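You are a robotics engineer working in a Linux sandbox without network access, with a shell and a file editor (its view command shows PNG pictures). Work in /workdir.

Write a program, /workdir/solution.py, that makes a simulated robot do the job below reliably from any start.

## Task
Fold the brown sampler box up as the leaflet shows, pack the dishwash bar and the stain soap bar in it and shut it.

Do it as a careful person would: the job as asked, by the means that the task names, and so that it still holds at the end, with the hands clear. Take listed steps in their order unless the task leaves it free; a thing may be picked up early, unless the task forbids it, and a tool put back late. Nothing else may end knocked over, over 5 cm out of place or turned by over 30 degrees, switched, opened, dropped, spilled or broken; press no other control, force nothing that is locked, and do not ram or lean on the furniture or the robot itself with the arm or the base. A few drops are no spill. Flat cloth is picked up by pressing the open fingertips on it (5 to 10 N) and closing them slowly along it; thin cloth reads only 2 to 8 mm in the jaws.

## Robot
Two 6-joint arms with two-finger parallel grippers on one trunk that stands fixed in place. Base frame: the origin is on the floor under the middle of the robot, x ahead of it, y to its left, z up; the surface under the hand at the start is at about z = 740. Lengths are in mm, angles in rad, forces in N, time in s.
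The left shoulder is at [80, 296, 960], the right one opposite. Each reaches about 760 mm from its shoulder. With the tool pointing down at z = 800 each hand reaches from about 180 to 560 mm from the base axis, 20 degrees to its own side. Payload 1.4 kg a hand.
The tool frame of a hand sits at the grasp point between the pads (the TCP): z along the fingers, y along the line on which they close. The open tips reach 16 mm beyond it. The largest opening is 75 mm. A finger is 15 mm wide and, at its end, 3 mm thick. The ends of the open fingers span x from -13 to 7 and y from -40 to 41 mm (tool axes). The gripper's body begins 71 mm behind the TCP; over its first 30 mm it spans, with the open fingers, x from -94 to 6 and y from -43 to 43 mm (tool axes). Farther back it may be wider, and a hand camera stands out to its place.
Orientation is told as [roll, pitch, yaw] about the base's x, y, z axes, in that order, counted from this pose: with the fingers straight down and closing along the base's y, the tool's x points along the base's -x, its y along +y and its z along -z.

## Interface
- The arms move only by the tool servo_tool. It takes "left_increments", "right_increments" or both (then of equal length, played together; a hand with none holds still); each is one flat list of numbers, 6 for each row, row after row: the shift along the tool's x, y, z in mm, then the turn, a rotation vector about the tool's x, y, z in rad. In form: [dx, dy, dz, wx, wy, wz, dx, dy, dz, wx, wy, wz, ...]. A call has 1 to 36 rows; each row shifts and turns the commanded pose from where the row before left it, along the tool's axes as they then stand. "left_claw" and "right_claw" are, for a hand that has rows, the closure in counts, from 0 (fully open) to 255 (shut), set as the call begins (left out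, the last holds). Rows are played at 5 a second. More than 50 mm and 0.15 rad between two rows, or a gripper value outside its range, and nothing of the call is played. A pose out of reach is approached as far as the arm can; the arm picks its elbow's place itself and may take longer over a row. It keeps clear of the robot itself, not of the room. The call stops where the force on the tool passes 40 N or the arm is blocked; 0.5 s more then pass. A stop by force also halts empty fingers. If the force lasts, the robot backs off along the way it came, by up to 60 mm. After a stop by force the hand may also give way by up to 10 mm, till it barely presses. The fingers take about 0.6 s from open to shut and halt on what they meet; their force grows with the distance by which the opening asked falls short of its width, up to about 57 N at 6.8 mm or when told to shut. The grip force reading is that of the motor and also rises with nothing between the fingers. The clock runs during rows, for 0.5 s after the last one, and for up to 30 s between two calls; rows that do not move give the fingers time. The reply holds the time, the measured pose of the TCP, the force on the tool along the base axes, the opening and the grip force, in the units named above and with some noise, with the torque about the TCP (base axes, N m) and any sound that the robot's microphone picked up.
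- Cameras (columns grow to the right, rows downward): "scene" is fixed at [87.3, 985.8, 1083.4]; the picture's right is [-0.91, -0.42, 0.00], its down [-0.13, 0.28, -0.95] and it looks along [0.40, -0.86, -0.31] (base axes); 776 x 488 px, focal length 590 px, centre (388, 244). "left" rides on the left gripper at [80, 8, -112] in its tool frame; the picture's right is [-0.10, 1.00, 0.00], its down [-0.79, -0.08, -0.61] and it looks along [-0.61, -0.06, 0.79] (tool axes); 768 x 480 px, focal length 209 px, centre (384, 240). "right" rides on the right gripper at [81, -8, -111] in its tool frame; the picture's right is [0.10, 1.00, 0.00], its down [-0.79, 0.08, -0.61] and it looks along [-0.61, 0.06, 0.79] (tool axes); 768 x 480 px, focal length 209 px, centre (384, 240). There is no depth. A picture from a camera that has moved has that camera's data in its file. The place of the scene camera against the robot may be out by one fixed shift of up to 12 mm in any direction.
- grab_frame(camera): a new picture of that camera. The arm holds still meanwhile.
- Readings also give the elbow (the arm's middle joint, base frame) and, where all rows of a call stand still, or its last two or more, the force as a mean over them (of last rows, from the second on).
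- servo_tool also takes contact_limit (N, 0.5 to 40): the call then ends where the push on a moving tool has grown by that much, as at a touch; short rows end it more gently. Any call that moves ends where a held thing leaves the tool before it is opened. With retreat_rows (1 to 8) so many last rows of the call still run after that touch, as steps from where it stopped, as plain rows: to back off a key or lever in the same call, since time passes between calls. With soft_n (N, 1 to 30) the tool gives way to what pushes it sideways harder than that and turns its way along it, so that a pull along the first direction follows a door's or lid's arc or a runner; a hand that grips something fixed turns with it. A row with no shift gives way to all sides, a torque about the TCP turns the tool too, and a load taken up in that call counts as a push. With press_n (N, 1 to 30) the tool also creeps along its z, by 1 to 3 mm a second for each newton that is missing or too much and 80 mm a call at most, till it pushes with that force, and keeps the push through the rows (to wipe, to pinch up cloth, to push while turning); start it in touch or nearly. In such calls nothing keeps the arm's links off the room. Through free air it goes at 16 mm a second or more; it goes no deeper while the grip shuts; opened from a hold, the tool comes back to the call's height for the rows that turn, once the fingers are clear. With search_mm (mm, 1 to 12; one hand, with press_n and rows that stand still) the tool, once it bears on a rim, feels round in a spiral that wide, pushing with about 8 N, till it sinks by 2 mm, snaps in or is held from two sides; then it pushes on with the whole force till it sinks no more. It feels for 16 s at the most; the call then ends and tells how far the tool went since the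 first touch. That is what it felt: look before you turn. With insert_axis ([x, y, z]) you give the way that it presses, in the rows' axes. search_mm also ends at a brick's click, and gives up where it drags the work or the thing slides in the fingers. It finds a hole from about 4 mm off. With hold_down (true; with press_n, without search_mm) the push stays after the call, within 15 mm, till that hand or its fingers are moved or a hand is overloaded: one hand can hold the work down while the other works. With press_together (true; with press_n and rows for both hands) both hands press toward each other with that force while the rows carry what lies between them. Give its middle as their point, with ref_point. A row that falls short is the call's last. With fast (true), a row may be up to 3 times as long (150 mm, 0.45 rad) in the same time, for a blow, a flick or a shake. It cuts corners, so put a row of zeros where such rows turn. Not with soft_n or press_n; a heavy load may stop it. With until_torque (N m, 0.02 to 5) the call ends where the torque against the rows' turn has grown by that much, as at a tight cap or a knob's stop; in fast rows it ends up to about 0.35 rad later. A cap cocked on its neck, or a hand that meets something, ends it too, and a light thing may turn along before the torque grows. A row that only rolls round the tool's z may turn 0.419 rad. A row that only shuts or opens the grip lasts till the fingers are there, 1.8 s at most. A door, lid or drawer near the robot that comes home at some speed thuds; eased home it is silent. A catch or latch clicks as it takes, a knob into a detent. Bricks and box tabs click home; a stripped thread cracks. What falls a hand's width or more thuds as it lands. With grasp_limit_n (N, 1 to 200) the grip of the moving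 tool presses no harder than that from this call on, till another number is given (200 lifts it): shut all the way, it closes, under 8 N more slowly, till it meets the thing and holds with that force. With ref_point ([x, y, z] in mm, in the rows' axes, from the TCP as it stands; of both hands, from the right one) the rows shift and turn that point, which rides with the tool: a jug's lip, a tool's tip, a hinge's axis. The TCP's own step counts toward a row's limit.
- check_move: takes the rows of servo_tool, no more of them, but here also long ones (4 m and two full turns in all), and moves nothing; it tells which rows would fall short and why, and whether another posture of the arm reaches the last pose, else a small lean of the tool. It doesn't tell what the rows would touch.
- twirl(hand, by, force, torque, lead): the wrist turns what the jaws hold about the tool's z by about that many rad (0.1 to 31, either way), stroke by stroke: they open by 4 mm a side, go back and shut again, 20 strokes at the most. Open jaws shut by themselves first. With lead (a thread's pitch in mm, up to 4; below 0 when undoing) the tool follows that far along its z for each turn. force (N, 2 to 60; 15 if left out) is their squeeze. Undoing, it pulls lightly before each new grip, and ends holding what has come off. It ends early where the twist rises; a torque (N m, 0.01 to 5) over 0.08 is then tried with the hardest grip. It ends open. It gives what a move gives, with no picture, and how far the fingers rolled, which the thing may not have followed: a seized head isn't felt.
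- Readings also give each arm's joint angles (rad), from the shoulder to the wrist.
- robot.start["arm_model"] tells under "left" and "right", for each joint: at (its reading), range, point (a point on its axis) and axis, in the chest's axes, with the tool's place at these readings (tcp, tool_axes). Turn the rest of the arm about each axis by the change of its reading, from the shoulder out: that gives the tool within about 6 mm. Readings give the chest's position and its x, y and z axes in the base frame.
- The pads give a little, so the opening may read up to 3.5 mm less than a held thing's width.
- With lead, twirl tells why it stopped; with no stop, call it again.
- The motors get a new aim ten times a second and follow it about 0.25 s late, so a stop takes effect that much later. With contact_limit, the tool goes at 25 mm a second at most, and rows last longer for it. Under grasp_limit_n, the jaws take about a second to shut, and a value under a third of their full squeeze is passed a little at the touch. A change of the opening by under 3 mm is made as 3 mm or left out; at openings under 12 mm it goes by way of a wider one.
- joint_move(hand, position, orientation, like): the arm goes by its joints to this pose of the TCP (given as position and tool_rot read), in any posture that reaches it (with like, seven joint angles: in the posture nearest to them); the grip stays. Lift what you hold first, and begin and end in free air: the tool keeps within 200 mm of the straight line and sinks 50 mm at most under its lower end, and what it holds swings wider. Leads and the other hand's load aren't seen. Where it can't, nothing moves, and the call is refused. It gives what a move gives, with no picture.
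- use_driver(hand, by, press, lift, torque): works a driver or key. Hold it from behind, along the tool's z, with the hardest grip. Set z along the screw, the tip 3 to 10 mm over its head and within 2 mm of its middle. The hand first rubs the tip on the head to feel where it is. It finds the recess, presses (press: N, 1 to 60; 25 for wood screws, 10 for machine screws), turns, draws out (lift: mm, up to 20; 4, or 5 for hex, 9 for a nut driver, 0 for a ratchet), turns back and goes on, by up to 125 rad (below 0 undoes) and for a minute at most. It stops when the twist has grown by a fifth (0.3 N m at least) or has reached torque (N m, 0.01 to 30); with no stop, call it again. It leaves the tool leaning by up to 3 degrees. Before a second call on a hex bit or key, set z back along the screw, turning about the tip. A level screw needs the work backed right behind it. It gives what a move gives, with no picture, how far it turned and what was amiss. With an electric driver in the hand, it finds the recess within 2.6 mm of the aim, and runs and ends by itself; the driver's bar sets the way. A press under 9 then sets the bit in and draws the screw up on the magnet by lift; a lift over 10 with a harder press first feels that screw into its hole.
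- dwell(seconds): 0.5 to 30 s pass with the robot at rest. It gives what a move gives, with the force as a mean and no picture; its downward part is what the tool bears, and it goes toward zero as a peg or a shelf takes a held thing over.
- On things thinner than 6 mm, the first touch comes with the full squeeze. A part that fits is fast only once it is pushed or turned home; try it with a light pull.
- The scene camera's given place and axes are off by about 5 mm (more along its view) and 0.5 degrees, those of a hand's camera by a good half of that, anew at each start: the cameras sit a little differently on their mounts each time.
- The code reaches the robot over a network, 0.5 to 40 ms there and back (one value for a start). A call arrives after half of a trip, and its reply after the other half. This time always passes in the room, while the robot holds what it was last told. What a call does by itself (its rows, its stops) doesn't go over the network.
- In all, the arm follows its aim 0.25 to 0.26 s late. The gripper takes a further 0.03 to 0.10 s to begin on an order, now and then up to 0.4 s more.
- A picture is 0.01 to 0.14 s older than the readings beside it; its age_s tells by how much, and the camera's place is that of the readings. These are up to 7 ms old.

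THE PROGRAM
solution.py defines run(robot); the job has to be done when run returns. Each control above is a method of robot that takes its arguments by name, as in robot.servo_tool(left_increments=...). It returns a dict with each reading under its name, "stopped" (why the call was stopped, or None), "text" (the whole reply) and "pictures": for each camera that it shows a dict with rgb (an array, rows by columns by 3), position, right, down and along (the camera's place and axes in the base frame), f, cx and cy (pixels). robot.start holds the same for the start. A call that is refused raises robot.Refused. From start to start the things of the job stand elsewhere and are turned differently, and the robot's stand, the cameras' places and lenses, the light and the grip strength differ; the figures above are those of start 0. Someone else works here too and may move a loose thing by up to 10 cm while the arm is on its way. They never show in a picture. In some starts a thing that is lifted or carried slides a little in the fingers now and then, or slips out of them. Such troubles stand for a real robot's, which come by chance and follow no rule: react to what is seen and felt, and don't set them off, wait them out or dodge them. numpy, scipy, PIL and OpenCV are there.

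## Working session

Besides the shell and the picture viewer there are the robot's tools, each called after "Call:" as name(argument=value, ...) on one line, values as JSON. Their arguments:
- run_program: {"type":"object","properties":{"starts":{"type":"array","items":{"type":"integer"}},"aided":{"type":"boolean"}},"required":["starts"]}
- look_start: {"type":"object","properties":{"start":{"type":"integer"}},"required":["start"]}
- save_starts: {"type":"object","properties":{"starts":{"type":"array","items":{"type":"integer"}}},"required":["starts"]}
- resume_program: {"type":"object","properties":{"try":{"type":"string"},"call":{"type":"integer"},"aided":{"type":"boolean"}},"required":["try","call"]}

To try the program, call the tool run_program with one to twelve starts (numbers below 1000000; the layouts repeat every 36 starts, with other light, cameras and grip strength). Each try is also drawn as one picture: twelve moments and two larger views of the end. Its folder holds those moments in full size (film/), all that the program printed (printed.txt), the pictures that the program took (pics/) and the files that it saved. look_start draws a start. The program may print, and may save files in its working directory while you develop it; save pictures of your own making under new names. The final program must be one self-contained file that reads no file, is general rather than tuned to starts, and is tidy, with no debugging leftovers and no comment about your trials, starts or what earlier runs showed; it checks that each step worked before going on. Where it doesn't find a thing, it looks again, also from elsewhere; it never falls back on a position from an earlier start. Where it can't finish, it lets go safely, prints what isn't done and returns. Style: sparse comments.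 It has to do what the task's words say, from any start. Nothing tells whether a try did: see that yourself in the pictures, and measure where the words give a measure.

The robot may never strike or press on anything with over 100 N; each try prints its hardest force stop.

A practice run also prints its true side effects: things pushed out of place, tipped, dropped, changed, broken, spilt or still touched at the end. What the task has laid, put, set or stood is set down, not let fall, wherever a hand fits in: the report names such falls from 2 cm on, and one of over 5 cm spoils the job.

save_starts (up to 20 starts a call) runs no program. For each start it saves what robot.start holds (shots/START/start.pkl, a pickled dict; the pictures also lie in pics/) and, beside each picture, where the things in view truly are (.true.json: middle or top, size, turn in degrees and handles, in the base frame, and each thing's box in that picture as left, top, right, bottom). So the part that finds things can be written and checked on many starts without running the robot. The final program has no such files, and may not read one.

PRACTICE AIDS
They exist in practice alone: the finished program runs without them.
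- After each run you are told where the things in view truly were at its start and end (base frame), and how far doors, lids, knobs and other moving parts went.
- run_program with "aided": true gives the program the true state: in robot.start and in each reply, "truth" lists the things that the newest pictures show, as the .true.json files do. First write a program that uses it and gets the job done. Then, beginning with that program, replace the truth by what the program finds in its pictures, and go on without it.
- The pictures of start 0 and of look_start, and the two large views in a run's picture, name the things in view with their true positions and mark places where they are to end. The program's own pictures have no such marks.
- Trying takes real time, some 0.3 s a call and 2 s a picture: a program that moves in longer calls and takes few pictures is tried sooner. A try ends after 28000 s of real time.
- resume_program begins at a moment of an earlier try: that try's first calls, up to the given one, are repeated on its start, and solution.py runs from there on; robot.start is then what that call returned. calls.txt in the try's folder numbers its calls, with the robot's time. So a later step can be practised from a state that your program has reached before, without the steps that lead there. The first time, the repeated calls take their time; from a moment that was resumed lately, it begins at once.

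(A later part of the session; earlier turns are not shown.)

View /workdir/dev/v.png

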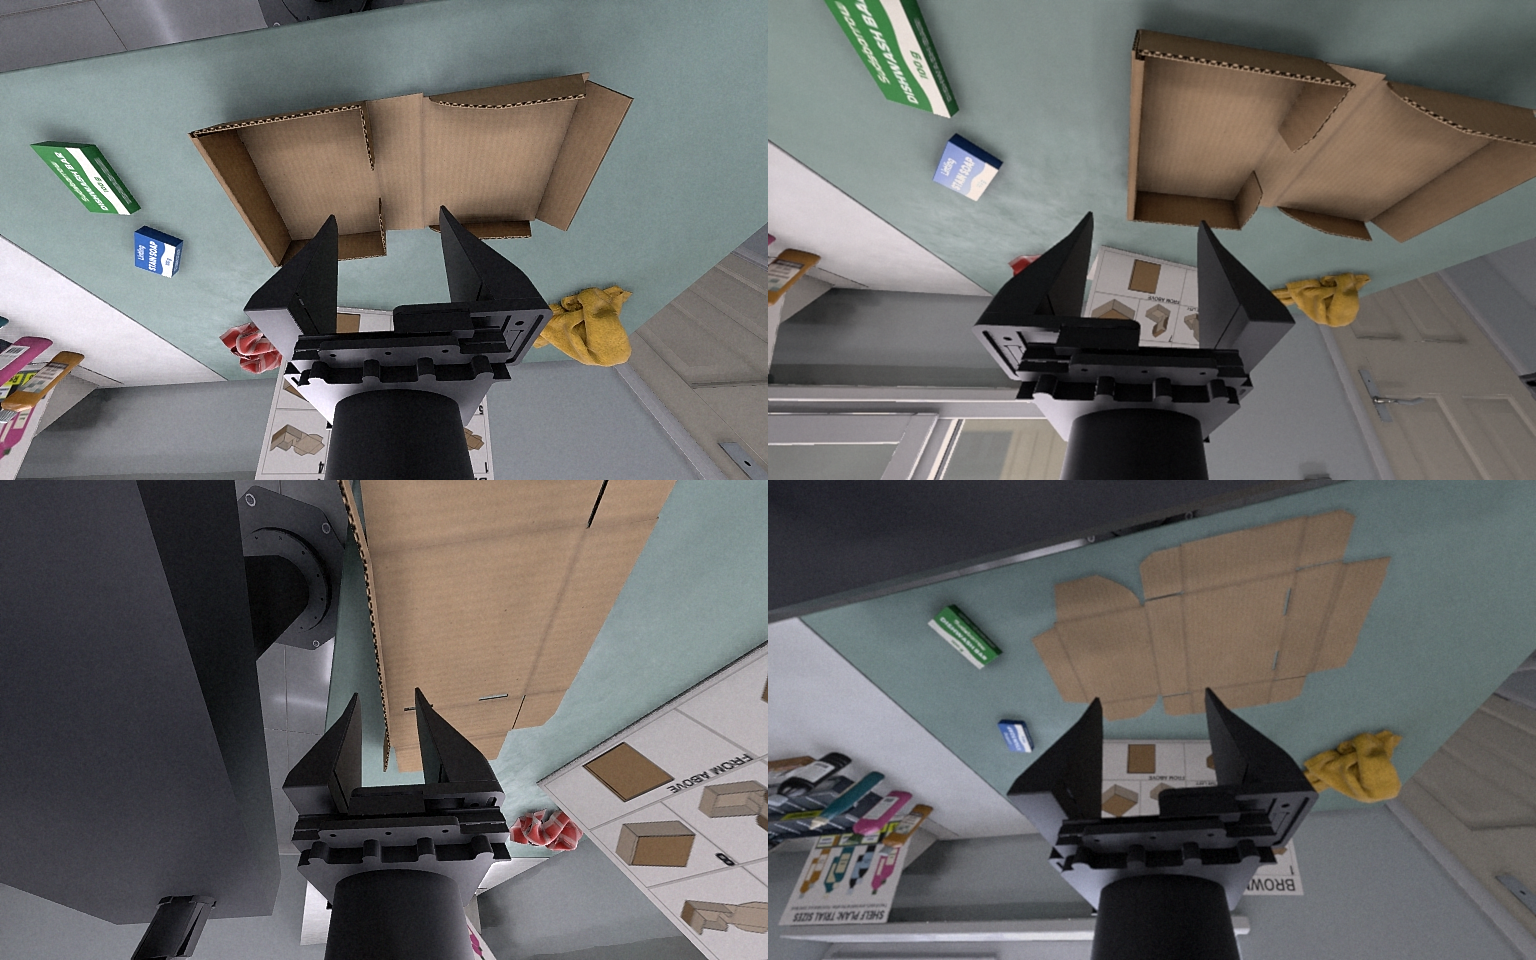

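```bash
cd /workdir; cat dev/tab.py; python3 -c "
import cv2
for i in range(3): print(cv2.imread(f'dev/sheet{i}.png').shape)"; grep -h "squeeze\|risen\|clamp\|wall \|bar " runs/0{20,27,36,39}_start13/out.txt | cut -c1-90 | head -20; python3 - <<'E'
import pickle
L=pickle.load(open('/workdir/runs/041_start13/log.pkl','rb'))
r=L[1][2]; print(r.keys()); print(r['text'][:900])
s=pickle.load(open('/workdir/shots/13/start.pkl','rb')); print(s['arm_model']['left']); print(s.keys())
E
```

```text
import json,pickle,numpy as np
from PIL import Image
for s in range(36):
    th={}
    for c in ('scene','left','right'):
        for t in json.load(open(f'shots/{s}/pics/000_{c}.true.json'))['things']: th[t['name']]=t
    d=pickle.load(open(f'shots/{s}/start.pkl','rb'))
    b=th['brown sampler box']
    oth=[(n,t['centre'][:2],t.get('yaw'),t.get('size')) for n,t in th.items() if not n.startswith('brown sampler')]
    print(s,b['centre'],b['size'],b['yaw'],oth,len(th),np.round(d['left_position']),np.round(d['right_position']),d['pictures']['scene']['position'],d['chest position'])
ims=[Image.open(f'shots/{s}/pics/000_scene.png').resize((517,325)) for s in range(36)]
for k in range(3):
    W=Image.new('RGB',(517*3,325*4))
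    for i in range(12): W.paste(ims[k*12+i],((i%3)*517,(i//3)*325))
    W.save(f'dev/sheet{k}.png')
(1300, 1551, 3)
(1300, 1551, 3)
(1300, 1551, 3)
risen    l t44 tip [-104.4   13.    45. ] F [-12.9  14.1  -7.7] [ 0 -1 14] w2.8 g60 [480.0
risen    l t238 tip [94.2 10.7 37.9] F [-58.4  25.9  -7.6] [ 7 -3  9] w2.2 g60 [333.0, 103
clamp    r t289 tip [ 84.1 -36.   37. ] [7 3 2] w2.0 g60 [412.0, 57.0, 742.0] 2.0 t0 risi=
squeeze  l t306 tip [83.8 45.7 29.4] [-8  6  4] w6.8 g60 [361.0, 65.0, 741.0] 1.0 t0 ribae
clamp    l t312 tip [87.  35.9 34.4] [-2  0  0] w2.2 g59 [362.0, 66.0, 742.0] 1.0 t0  
unclamp  r t316 tip [ 79.2 -34.9  93.5] [ 0  1 -3] w30.0 g0 [362.0, 65.0, 742.0] 1.0 t0  
squeeze  r t327 tip [ 81.1 -46.5  29.9] [ -9 -11   4] w7.0 g60 [362.0, 65.0, 742.0] 1.0 t0
unclamp  l t332 tip [87.  35.5 88.3] [ 4 -1 -4] w30.0 g0 [355.0, 64.0, 741.0] 0.0 t0 risi=
clamp    r t336 tip [-91.  -32.9  39.6] [ 0 -1  2] w2.0 g60 [358.0, 65.0, 742.0] 1.0 t0 le
squeeze  l t353 tip [-86.6  45.9  29. ] [-5  8  5] w7.0 g61 [383.0, 66.0, 742.0] -1.0 t0 l
clamp    l t358 tip [-88.5  36.2  36.9] [-3  4  4] w2.0 g60 [385.0, 66.0, 741.0] -1.0 t0  
unclamp  r t362 tip [-80.4 -28.5  97.9] [ 1  0 -3] w30.0 g0 [385.0, 65.0, 741.0] -1.0 t0  
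squeeze  r t374 tip [-88.  -48.2  29.5] [-4 -9  4] w6.6 g60 [390.0, 69.0, 741.0] 0.0 t0 le
unclamp  l t378 tip [-83.5  35.7  97.4] [ 1  0 -3] w30.0 g0 [398.0, 68.0, 742.0] 0.0 t0  
risen    r t460 tip [ -37.1 -161.1   40.6] [1 1 0] w2.2 g60 [403.0, 93.0, 743.0] -5.0 t1 w
squeeze  r t493 tip [-22.8 -64.5  33.2] [ 4 -8 18] w51.7 g60 [359.0, 29.0, 741.0] -2.0 t0 
squeeze  r t507 tip [-58.4 -78.5  19. ] [-5 -5  7] w8.2 g58 [371.0, 58.0, 742.0] -2.0 t0 i
risen    l t687 tip [-39.9 302.6  31.1] [3 3 2] w2.2 g60 [372.0, 25.0, 742.0] 0.0 t0 lifl=
bar      r t720 tip [ -51.1 -283.6    2.5] [ 0  0 14] w51.7 g25 [370.0, 32.0, 741.0] 1.0 t
bar      r t739 tip [  71.6 -301.6    2.3] [-5 -1  6] w51.7 g22 [370.0, 32.0, 741.0] 1.0 t
dict_keys(['stopped', 'text', 'time_s', 'left_position', 'left_tool_rot', 'left_force', 'left_torque', 'left_gripper_width', 'left_grip_force', 'left_joint angles', 'left_elbow', 'right_position', 'right_tool_rot', 'right_force', 'right_torque', 'right_gripper_width', 'right_grip_force', 'right_joint angles', 'right_elbow', "right joints allow a turn about the tool's z of", 'chest position', 'chest axes', 'stops so far', 'truth', 'pictures'])
time_s: 714.8
left_position: [333.3, 290.5, 902.4]
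left_tool_rot: [0.229, 0.063, -0.045]
left_force: [1.8, 0.3, -2.4]
left_torque: [0.04, -0.08, -0.09]
left_gripper_width: 40.1
left_grip_force: 0.1
left_joint angles: [0.152, 0.291, 0.0, 1.833, 1.105, 1.791, 0.108]
left_elbow: [154.9, 284.8, 1213.1]
right_position: [334.9, -214.4, 918.4]
right_tool_rot: [0.01, -0.04, -0.018]
right_force: [5.6, 2.0, 0.4]
right_torque: [0.04, -0.1, -0.09]
right_gripper_width: 35.8
right_grip_force: 0.1
right_joint angles: [0.262, 0.208, 0.0, 1.834, 1.058, 1.573, 0.279]
right_elbow: [131.9, -281.0, 1218.0]
right joints allow a turn about the tool's z of: [1.745, -2.443]
chest position: [0.0, 0.0, 960.0]
chest axes: [[1.0, 0.0, 0.0], [0.0, 1.0, 0.0], [0.0, 0.0, 1.0]]
stops so far: 1, the hardest at 40 N
{'at': [-0.40858, 0.09687, 0.0, 1.66871, 1.38021, 1.57813, -0.39741], 'range': [[-2.58309, 3.01942], [-1.53589, 2.05949], [0.0, 0.0], [0.03491, 3.05433], [-1.53589, 1.53589], [0.03491, 3.10669], [-2.05949, 2.05949]], 'point': [[60.0, 300.0, -40.9], [78.4, 307.9, 0.0], [78.4, 307.9, 0.0], [101.8, 318.1, 262.8], [333.0, 418.2, 274.2], [369.0, 433.8, 200.1], [332.5, 418.2, 164.9]], 'axis': [[0.0, 0.0, -1.0], [-0.3973, 0.9177, 0.0], [0.0, 0.0, 0.0], [-0.3973, 0.9177, 0.0], [-0.3973, 0.9177, 0.0], [0.9177, 0.3973, -0.0041], [0.0067, -0.005, 1.0]], 'slides': [False, False, False, False, False, False, False], 'tcp': [287.6, 418.4, 34.2], 'tool_axes': [[-0.9999, -0.0111, 0.0066], [-0.011, 0.9999, 0.0051], [-0.0067, 0.005, -1.0]]}
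dict_keys(['stopped', 'text', 'time_s', 'left_position', 'left_tool_rot', 'left_force', 'left_torque', 'left_gripper_width', 'left_grip_force', 'left_joint angles', 'left_elbow', 'right_position', 'right_tool_rot', 'right_force', 'right_torque', 'right_gripper_width', 'right_grip_force', 'right_joint angles', 'right_elbow', 'chest position', 'chest axes', 'pictures', 'arm_model'])
```

View /workdir/dev/sheet1.png

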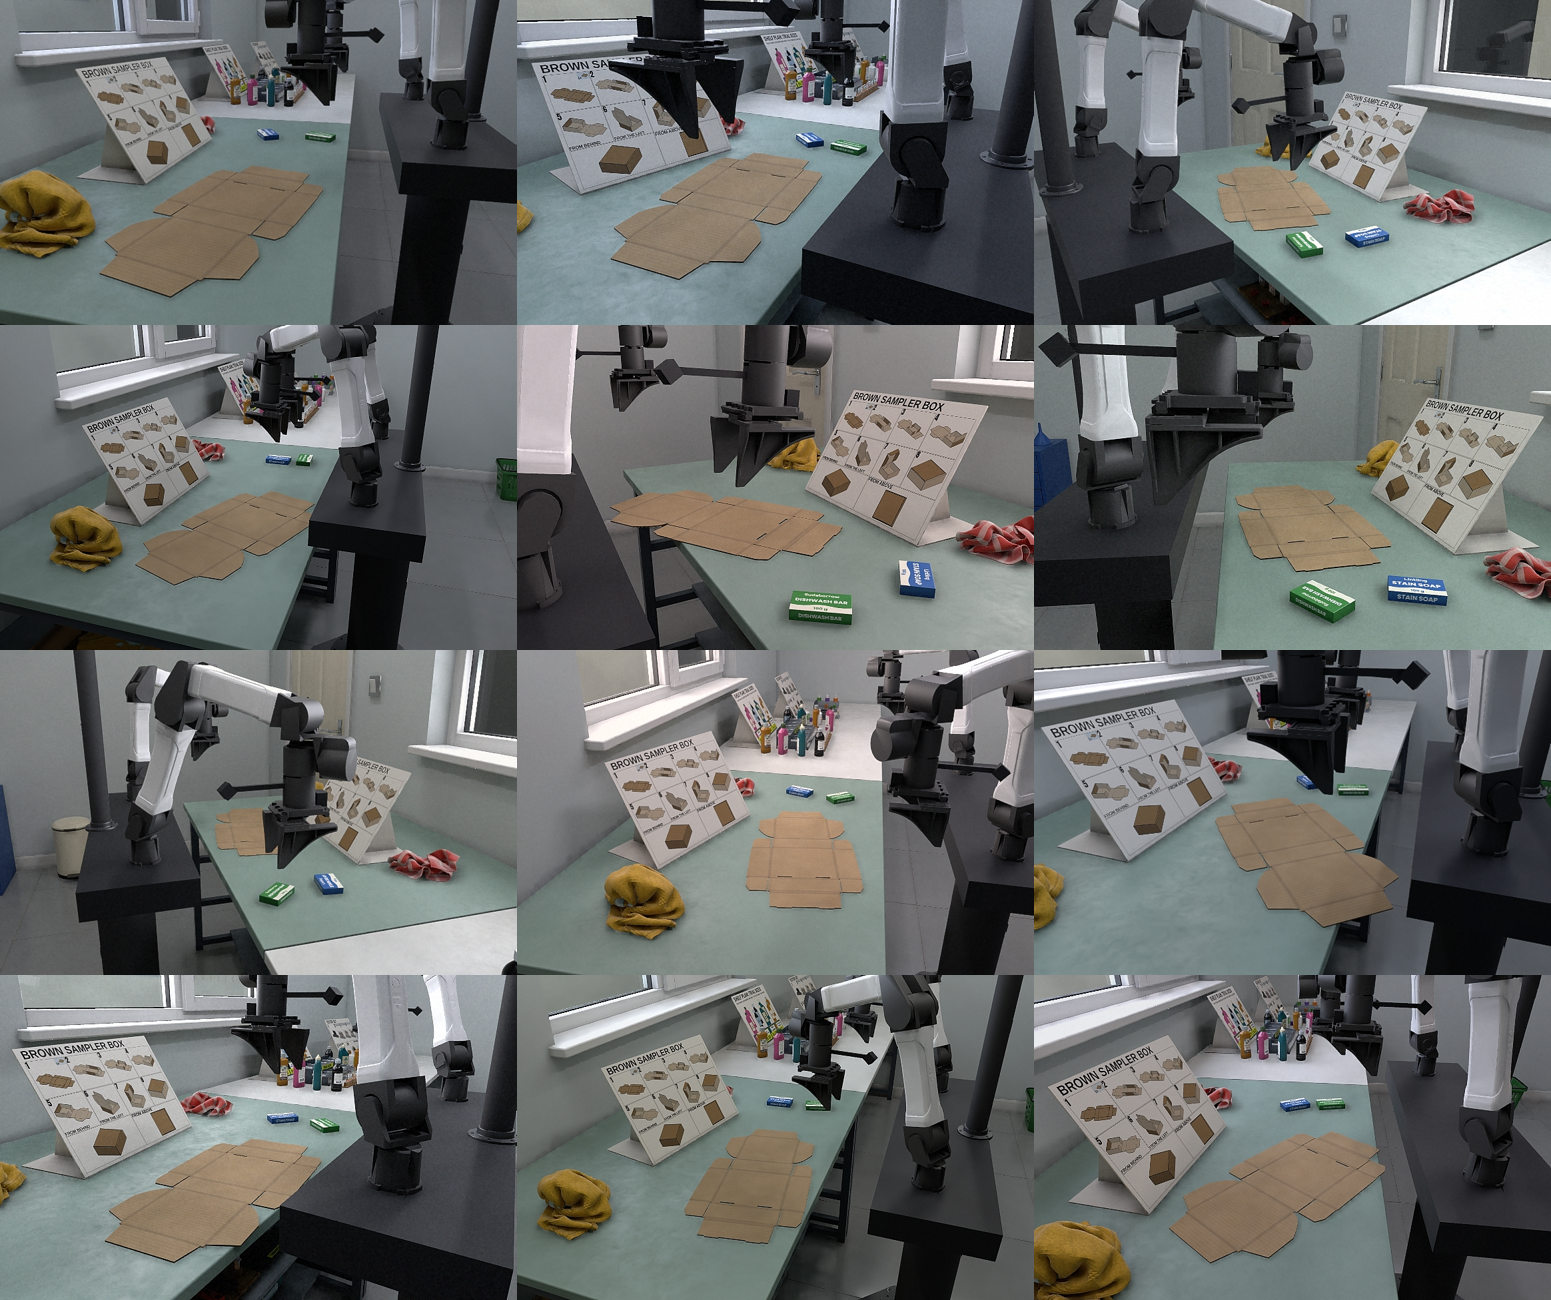

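```bash
cd /workdir; cat > dev/col.py <<'E'
import sys,json,pickle; sys.path.insert(0,'dev')
from rob import *
np.set_printoptions(precision=3,suppress=True,linewidth=200)
out=[]
for n in range(36):
    s=pickle.load(open(f'shots/{n}/start.pkl','rb')); row=[]
    for c in ('left','right'):
        p=s['pictures'][c]; f=cv2.GaussianBlur(p['rgb'].astype('f4'),(0,0),1); S=f.sum(2)+40; a=(f[...,0]-f[...,1])/S; b=(f[...,1]-f[...,2])/S
        top=np.zeros(a.shape,bool); top[:260]=1
        card=top&(a>.045)&(a<.14)&(b>.02)&(b<.13)&(S>200); tab=top&(a<-.02)&(b<.05)&(b>-.04)&(S>150); g=np.zeros(a.shape,bool); g[420:,350:420]=1
        m=lambda k:[np.median(a[k]),np.median(b[k]),np.median(S[k])/1000] if k.sum()>50 else [np.nan]*3
        out.append(m(card)+m(tab)+m(g)+[np.percentile(a[tab],90)])
out=np.array(out)
for q in (0,10,50,90,100): print(q,np.nanpercentile(out,q,axis=0))
E
python3 dev/col.py; python3 - <<'E'
import pickle,numpy as np
for n in (0,13,20):
    s=pickle.load(open(f'/workdir/shots/{n}/start.pkl','rb')); print([ (c,s['pictures'][c]['f'],s['pictures'][c]['cx']) for c in s['pictures']])
print(sorted({round(pickle.load(open(f'/workdir/shots/{n}/start.pkl','rb'))['pictures']['left']['f']) for n in range(36)}))
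E
```

```text
0 [ 0.045  0.045  0.334 -0.064 -0.017  0.272 -0.029 -0.034  0.073 -0.043]
10 [ 0.047  0.05   0.356 -0.048 -0.003  0.364 -0.015 -0.027  0.083 -0.039]
50 [ 0.054  0.06   0.406 -0.039  0.008  0.428 -0.001 -0.013  0.1   -0.031]
90 [ 0.065  0.067  0.449 -0.031  0.019  0.483  0.01  -0.     0.126 -0.022]
100 [ 0.077  0.073  0.545 -0.023  0.029  0.568  0.021  0.012  0.138 -0.02 ]
[('scene', 590.1, 388.0), ('right', 208.6, 384.0), ('left', 208.6, 384.0)]
[('scene', 602.2, 388.0), ('right', 208.6, 384.0), ('left', 208.6, 384.0)]
[('scene', 592.0, 388.0), ('right', 208.6, 384.0), ('left', 208.6, 384.0)]
[209]
```

```bash
cd /workdir; grep -h "^hold\|^pin \|^under\|^bite\|^put\|^wall\|^pinch\|felt" runs/0{27,33,36,37,39,40}_start13/out.txt | sed 's/  */ /g' | cut -c1-110 | head -40; echo; sed 's/ tip//; s/\.0,/,/g; s/\.0\]/]/g; s/  */ /g' runs/036_start13/out.txt | cut -c1-170
```

```text
pinch inner -0>20 set 4.3 [-1. 1.]
pinch inner 4>28 set 8.7 [-1. 2.]
pinch inner 9>33 set 12.0 [1. 3.]
pinch inner 12>38 set 15.3 [1. 0.]
under r t457 tip [ -38.6 -174.7 9.1] [-4 -3 2] w50.6 g0 [400.0, 80.0, 742.0] -3.0 t0 inwa=15 
bite r t458 tip [ -40.3 -169.7 30.3] [ 0 -2 28] w2.4 g60 [404.0, 95.0, 742.0] -5.0 t0 inwa=60 
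hold l t474 tip [-0.6 20.4 3.7] [-2 1 13] w74.8 g0 [359.0, 22.0, 741.0] -1.0 t0 
hold l t488 tip [-34.5 23.6 1.2] [-3 2 17] w0.0 g41 [371.0, 61.0, 741.0] -2.0 t0 inwa=64 wato=6 lebaea=90 riba
wall r t523 tip [ 3.1 -79.3 32.7] [1 1 1] w8.8 g39 [378.0, 67.0, 742.0] 0.0 t0 wato=81 lefrea=90 inwa=100 frwa
pinch wingR 0>10 set 9.5 [1. 1.]
pinch wingR 10>44 set 22.9 [-4. -3.]
under l t587 tip [ 95.6 233.1 6.2] [ 7 -1 -2] w58.1 g1 [340.0, 37.0, 742.0] 5.0 t1 bawa=1 riliwi=23 
bite l t588 tip [ 89.9 236. 23.2] [-2 -4 28] w2.2 g60 [335.0, 35.0, 743.0] 6.0 t1 riliwi=75 
pinch wingL 0>44 set 17.3 [-1. 1.]
under l t635 tip [-100.5 233.9 6.2] [-5 1 1] w56.2 g0 [396.0, 34.0, 742.0] -4.0 t0 leliwi=17 
bite l t636 tip [-116.8 233.8 10.3] [-5 -2 25] w16.9 g60 [402.0, 34.0, 742.0] -6.0 t1 leliwi=31 
pinch flap 1>42 set 19.9 [ 0. -3.]
under l t685 tip [ -1.1 311.5 8.4] [ 3 5 -1] w50.2 g1 [363.0, 31.0, 742.0] 0.0 t0 lifl=20 
bite l t687 tip [ -3.9 305.6 21.4] [ 0 0 27] w2.2 g60 [363.0, 27.0, 742.0] 0.0 t0 wato=77 inwa=103 lifl=67 
put r t719 tip [35.6 -0.6 9.6] [-4 -3 1] w58.7 g0 [364.0, 32.0, 741.0] 0.0 t0 
put r t739 tip [-34.9 -2.1 8.1] [-5 -6 2] w58.7 g0 [364.0, 32.0, 741.0] 0.0 t0 
pinch flap 1>42 set 19.1 [ 1. -2.]
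under l t684 tip [-39.2 312.1 8.5] [ 4 5 -3] w50.8 g1 [372.0, 30.0, 742.0] 0.0 t0 wato=77 inwa=103 frwa=90 rif
bite l t685 tip [-46. 306.3 24.5] [ 3 3 32] w2.3 g60 [372.0, 25.0, 742.0] 0.0 t0 lifl=67 
put r t728 tip [33.4 -2.5 8.6] [-4 -3 2] w58.7 g0 [370.0, 32.0, 741.0] 1.0 t0 
put r t749 tip [-36.3 -2.3 7.4] [1 0 1] w58.7 g0 [370.0, 32.0, 741.0] 1.0 t0 

45.76945636609637
hold l t488 [-34.5 23.6 1.2] [-3 2 17] w0.0 g41 [371, 61, 741] -2.0 t0 inwa=64 wato=6 lebaea=90 ribaea=90 lesi=88 risi=87 lefrea=90 rifrea=90 
lift r t491 [-35.3 -91.3 110.1] [-8 -8 -5] w2.2 g60 [372, 60, 742] -1.0 t0 inwa=20 wato=-1 frwa=76 
lifted r t494 [ -30.8 -141.7 139. ] [ 0 2 -4] w30.0 g0 [371, 60, 741] -2.0 t0 inwa=36 wato=1 frwa=36 
upright r t498 [-58. -76.6 75.3] [-4 -4 3] w54.0 g0 [371, 60, 741] -2.0 t0 inwa=46 wato=5 frwa=88 
over r t501 [-55.8 -63.4 46.9] [ 1 -3 6] w54.1 g2 [371, 60, 741] -2.0 t0 inwa=82 wato=12 frwa=90 
v113 r t502 [-54.3 -64.3 38.7] [-5 -7 7] w44.4 g2 [371, 60, 741] -2.0 t0 inwa=106 
STOP stopped in row 3 (right hand): the held thing left the tool; the commanded pose is no
v134 r t503 [-53.7 -68.4 33.3] [4 1 2] w32.3 g2 [371, 60, 741] -2.0 t0 inwa=127 wato=10 
v155 r t504 [-55. -71.5 28.7] [-4 -7 10] w21.8 g7 [371, 60, 741] -2.0 t0 inwa=130 wato=25 
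STOP stopped in row 3 (right hand): the held thing left the tool; the commanded pose is no
deep r t506 [-56.2 -72.7 22.2] [6 5 1] w20.6 g2 [371, 59, 742] -2.0 t0 inwa=125 wato=38 
 [ 90.3 37.7 125.1] corner [ 45.9 -82.7 100.1] []
squeeze r t507 [-58.4 -78.5 19. ] [-5 -5 7] w8.2 g58 [371, 58, 742] -2.0 t0 inwa=122 wato=58 
 [ 90.5 57.5 121.9] corner [ 46.7 -78. 93.6] []
ease r t508 [-58. -79.3 18.6] [-3 -4 10] w9.0 g11 [371, 58, 741] -2.0 t0 inwa=120 wato=59 
 [ 90.4 59.3 120.2] corner [ 52.6 -79.1 84.7] []
th16 r t509 [-58.1 -79.3 17.2] [-2 -4 14] w9.0 g12 [371, 58, 741] -2.0 t0 
 [ 90.4 59.9 119.6] corner [ 55.8 -78.6 77.4] []
th19 r t510 [-58.1 -79.9 16.3] [-4 -4 12] w9.0 g11 [371, 58, 741] -2.0 t0 
 [ 90.4 60.2 119.3] corner [ 58.9 -79.2 70.2] []
th22 r t511 [-57.8 -80.3 16.8] [-8 -4 18] w8.9 g10 [375, 60, 742] -1.0 t0 inwa=118 wato=61 
 [ 90.4 61.3 118.3] corner [ 60.3 -80.6 68.2] []
th25 r t512 [-56.7 -80.5 18.6] [-10 -1 25] w9.2 g12 [376, 59, 744] 0.0 t2 inwa=111 wato=69 
 [ 90.4 68.7 111.3] corner [ 62.7 -81.2 67. ] []
loose r t513 [-59.6 -80.5 19.4] [ 0 1 22] w14.2 g0 [377, 61, 742] 0.0 t0 inwa=98 wato=81 
 [90.4 80.9 98.4] corner [ 60.8 -82. 65.4] ['heard: click, click']
off r t516 [-58.1 -84.2 87.2] [ 0 1 -2] w30.1 g0 [378, 64, 741] 0.0 t0 
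 [89.6 80.9 98.3] corner [ 61.6 -86.3 134.8] []
end l t518 [-36.1 138.8 112.5] [ 0 0 -3] w0.0 g41 [378, 64, 741] 0.0 t0 
```

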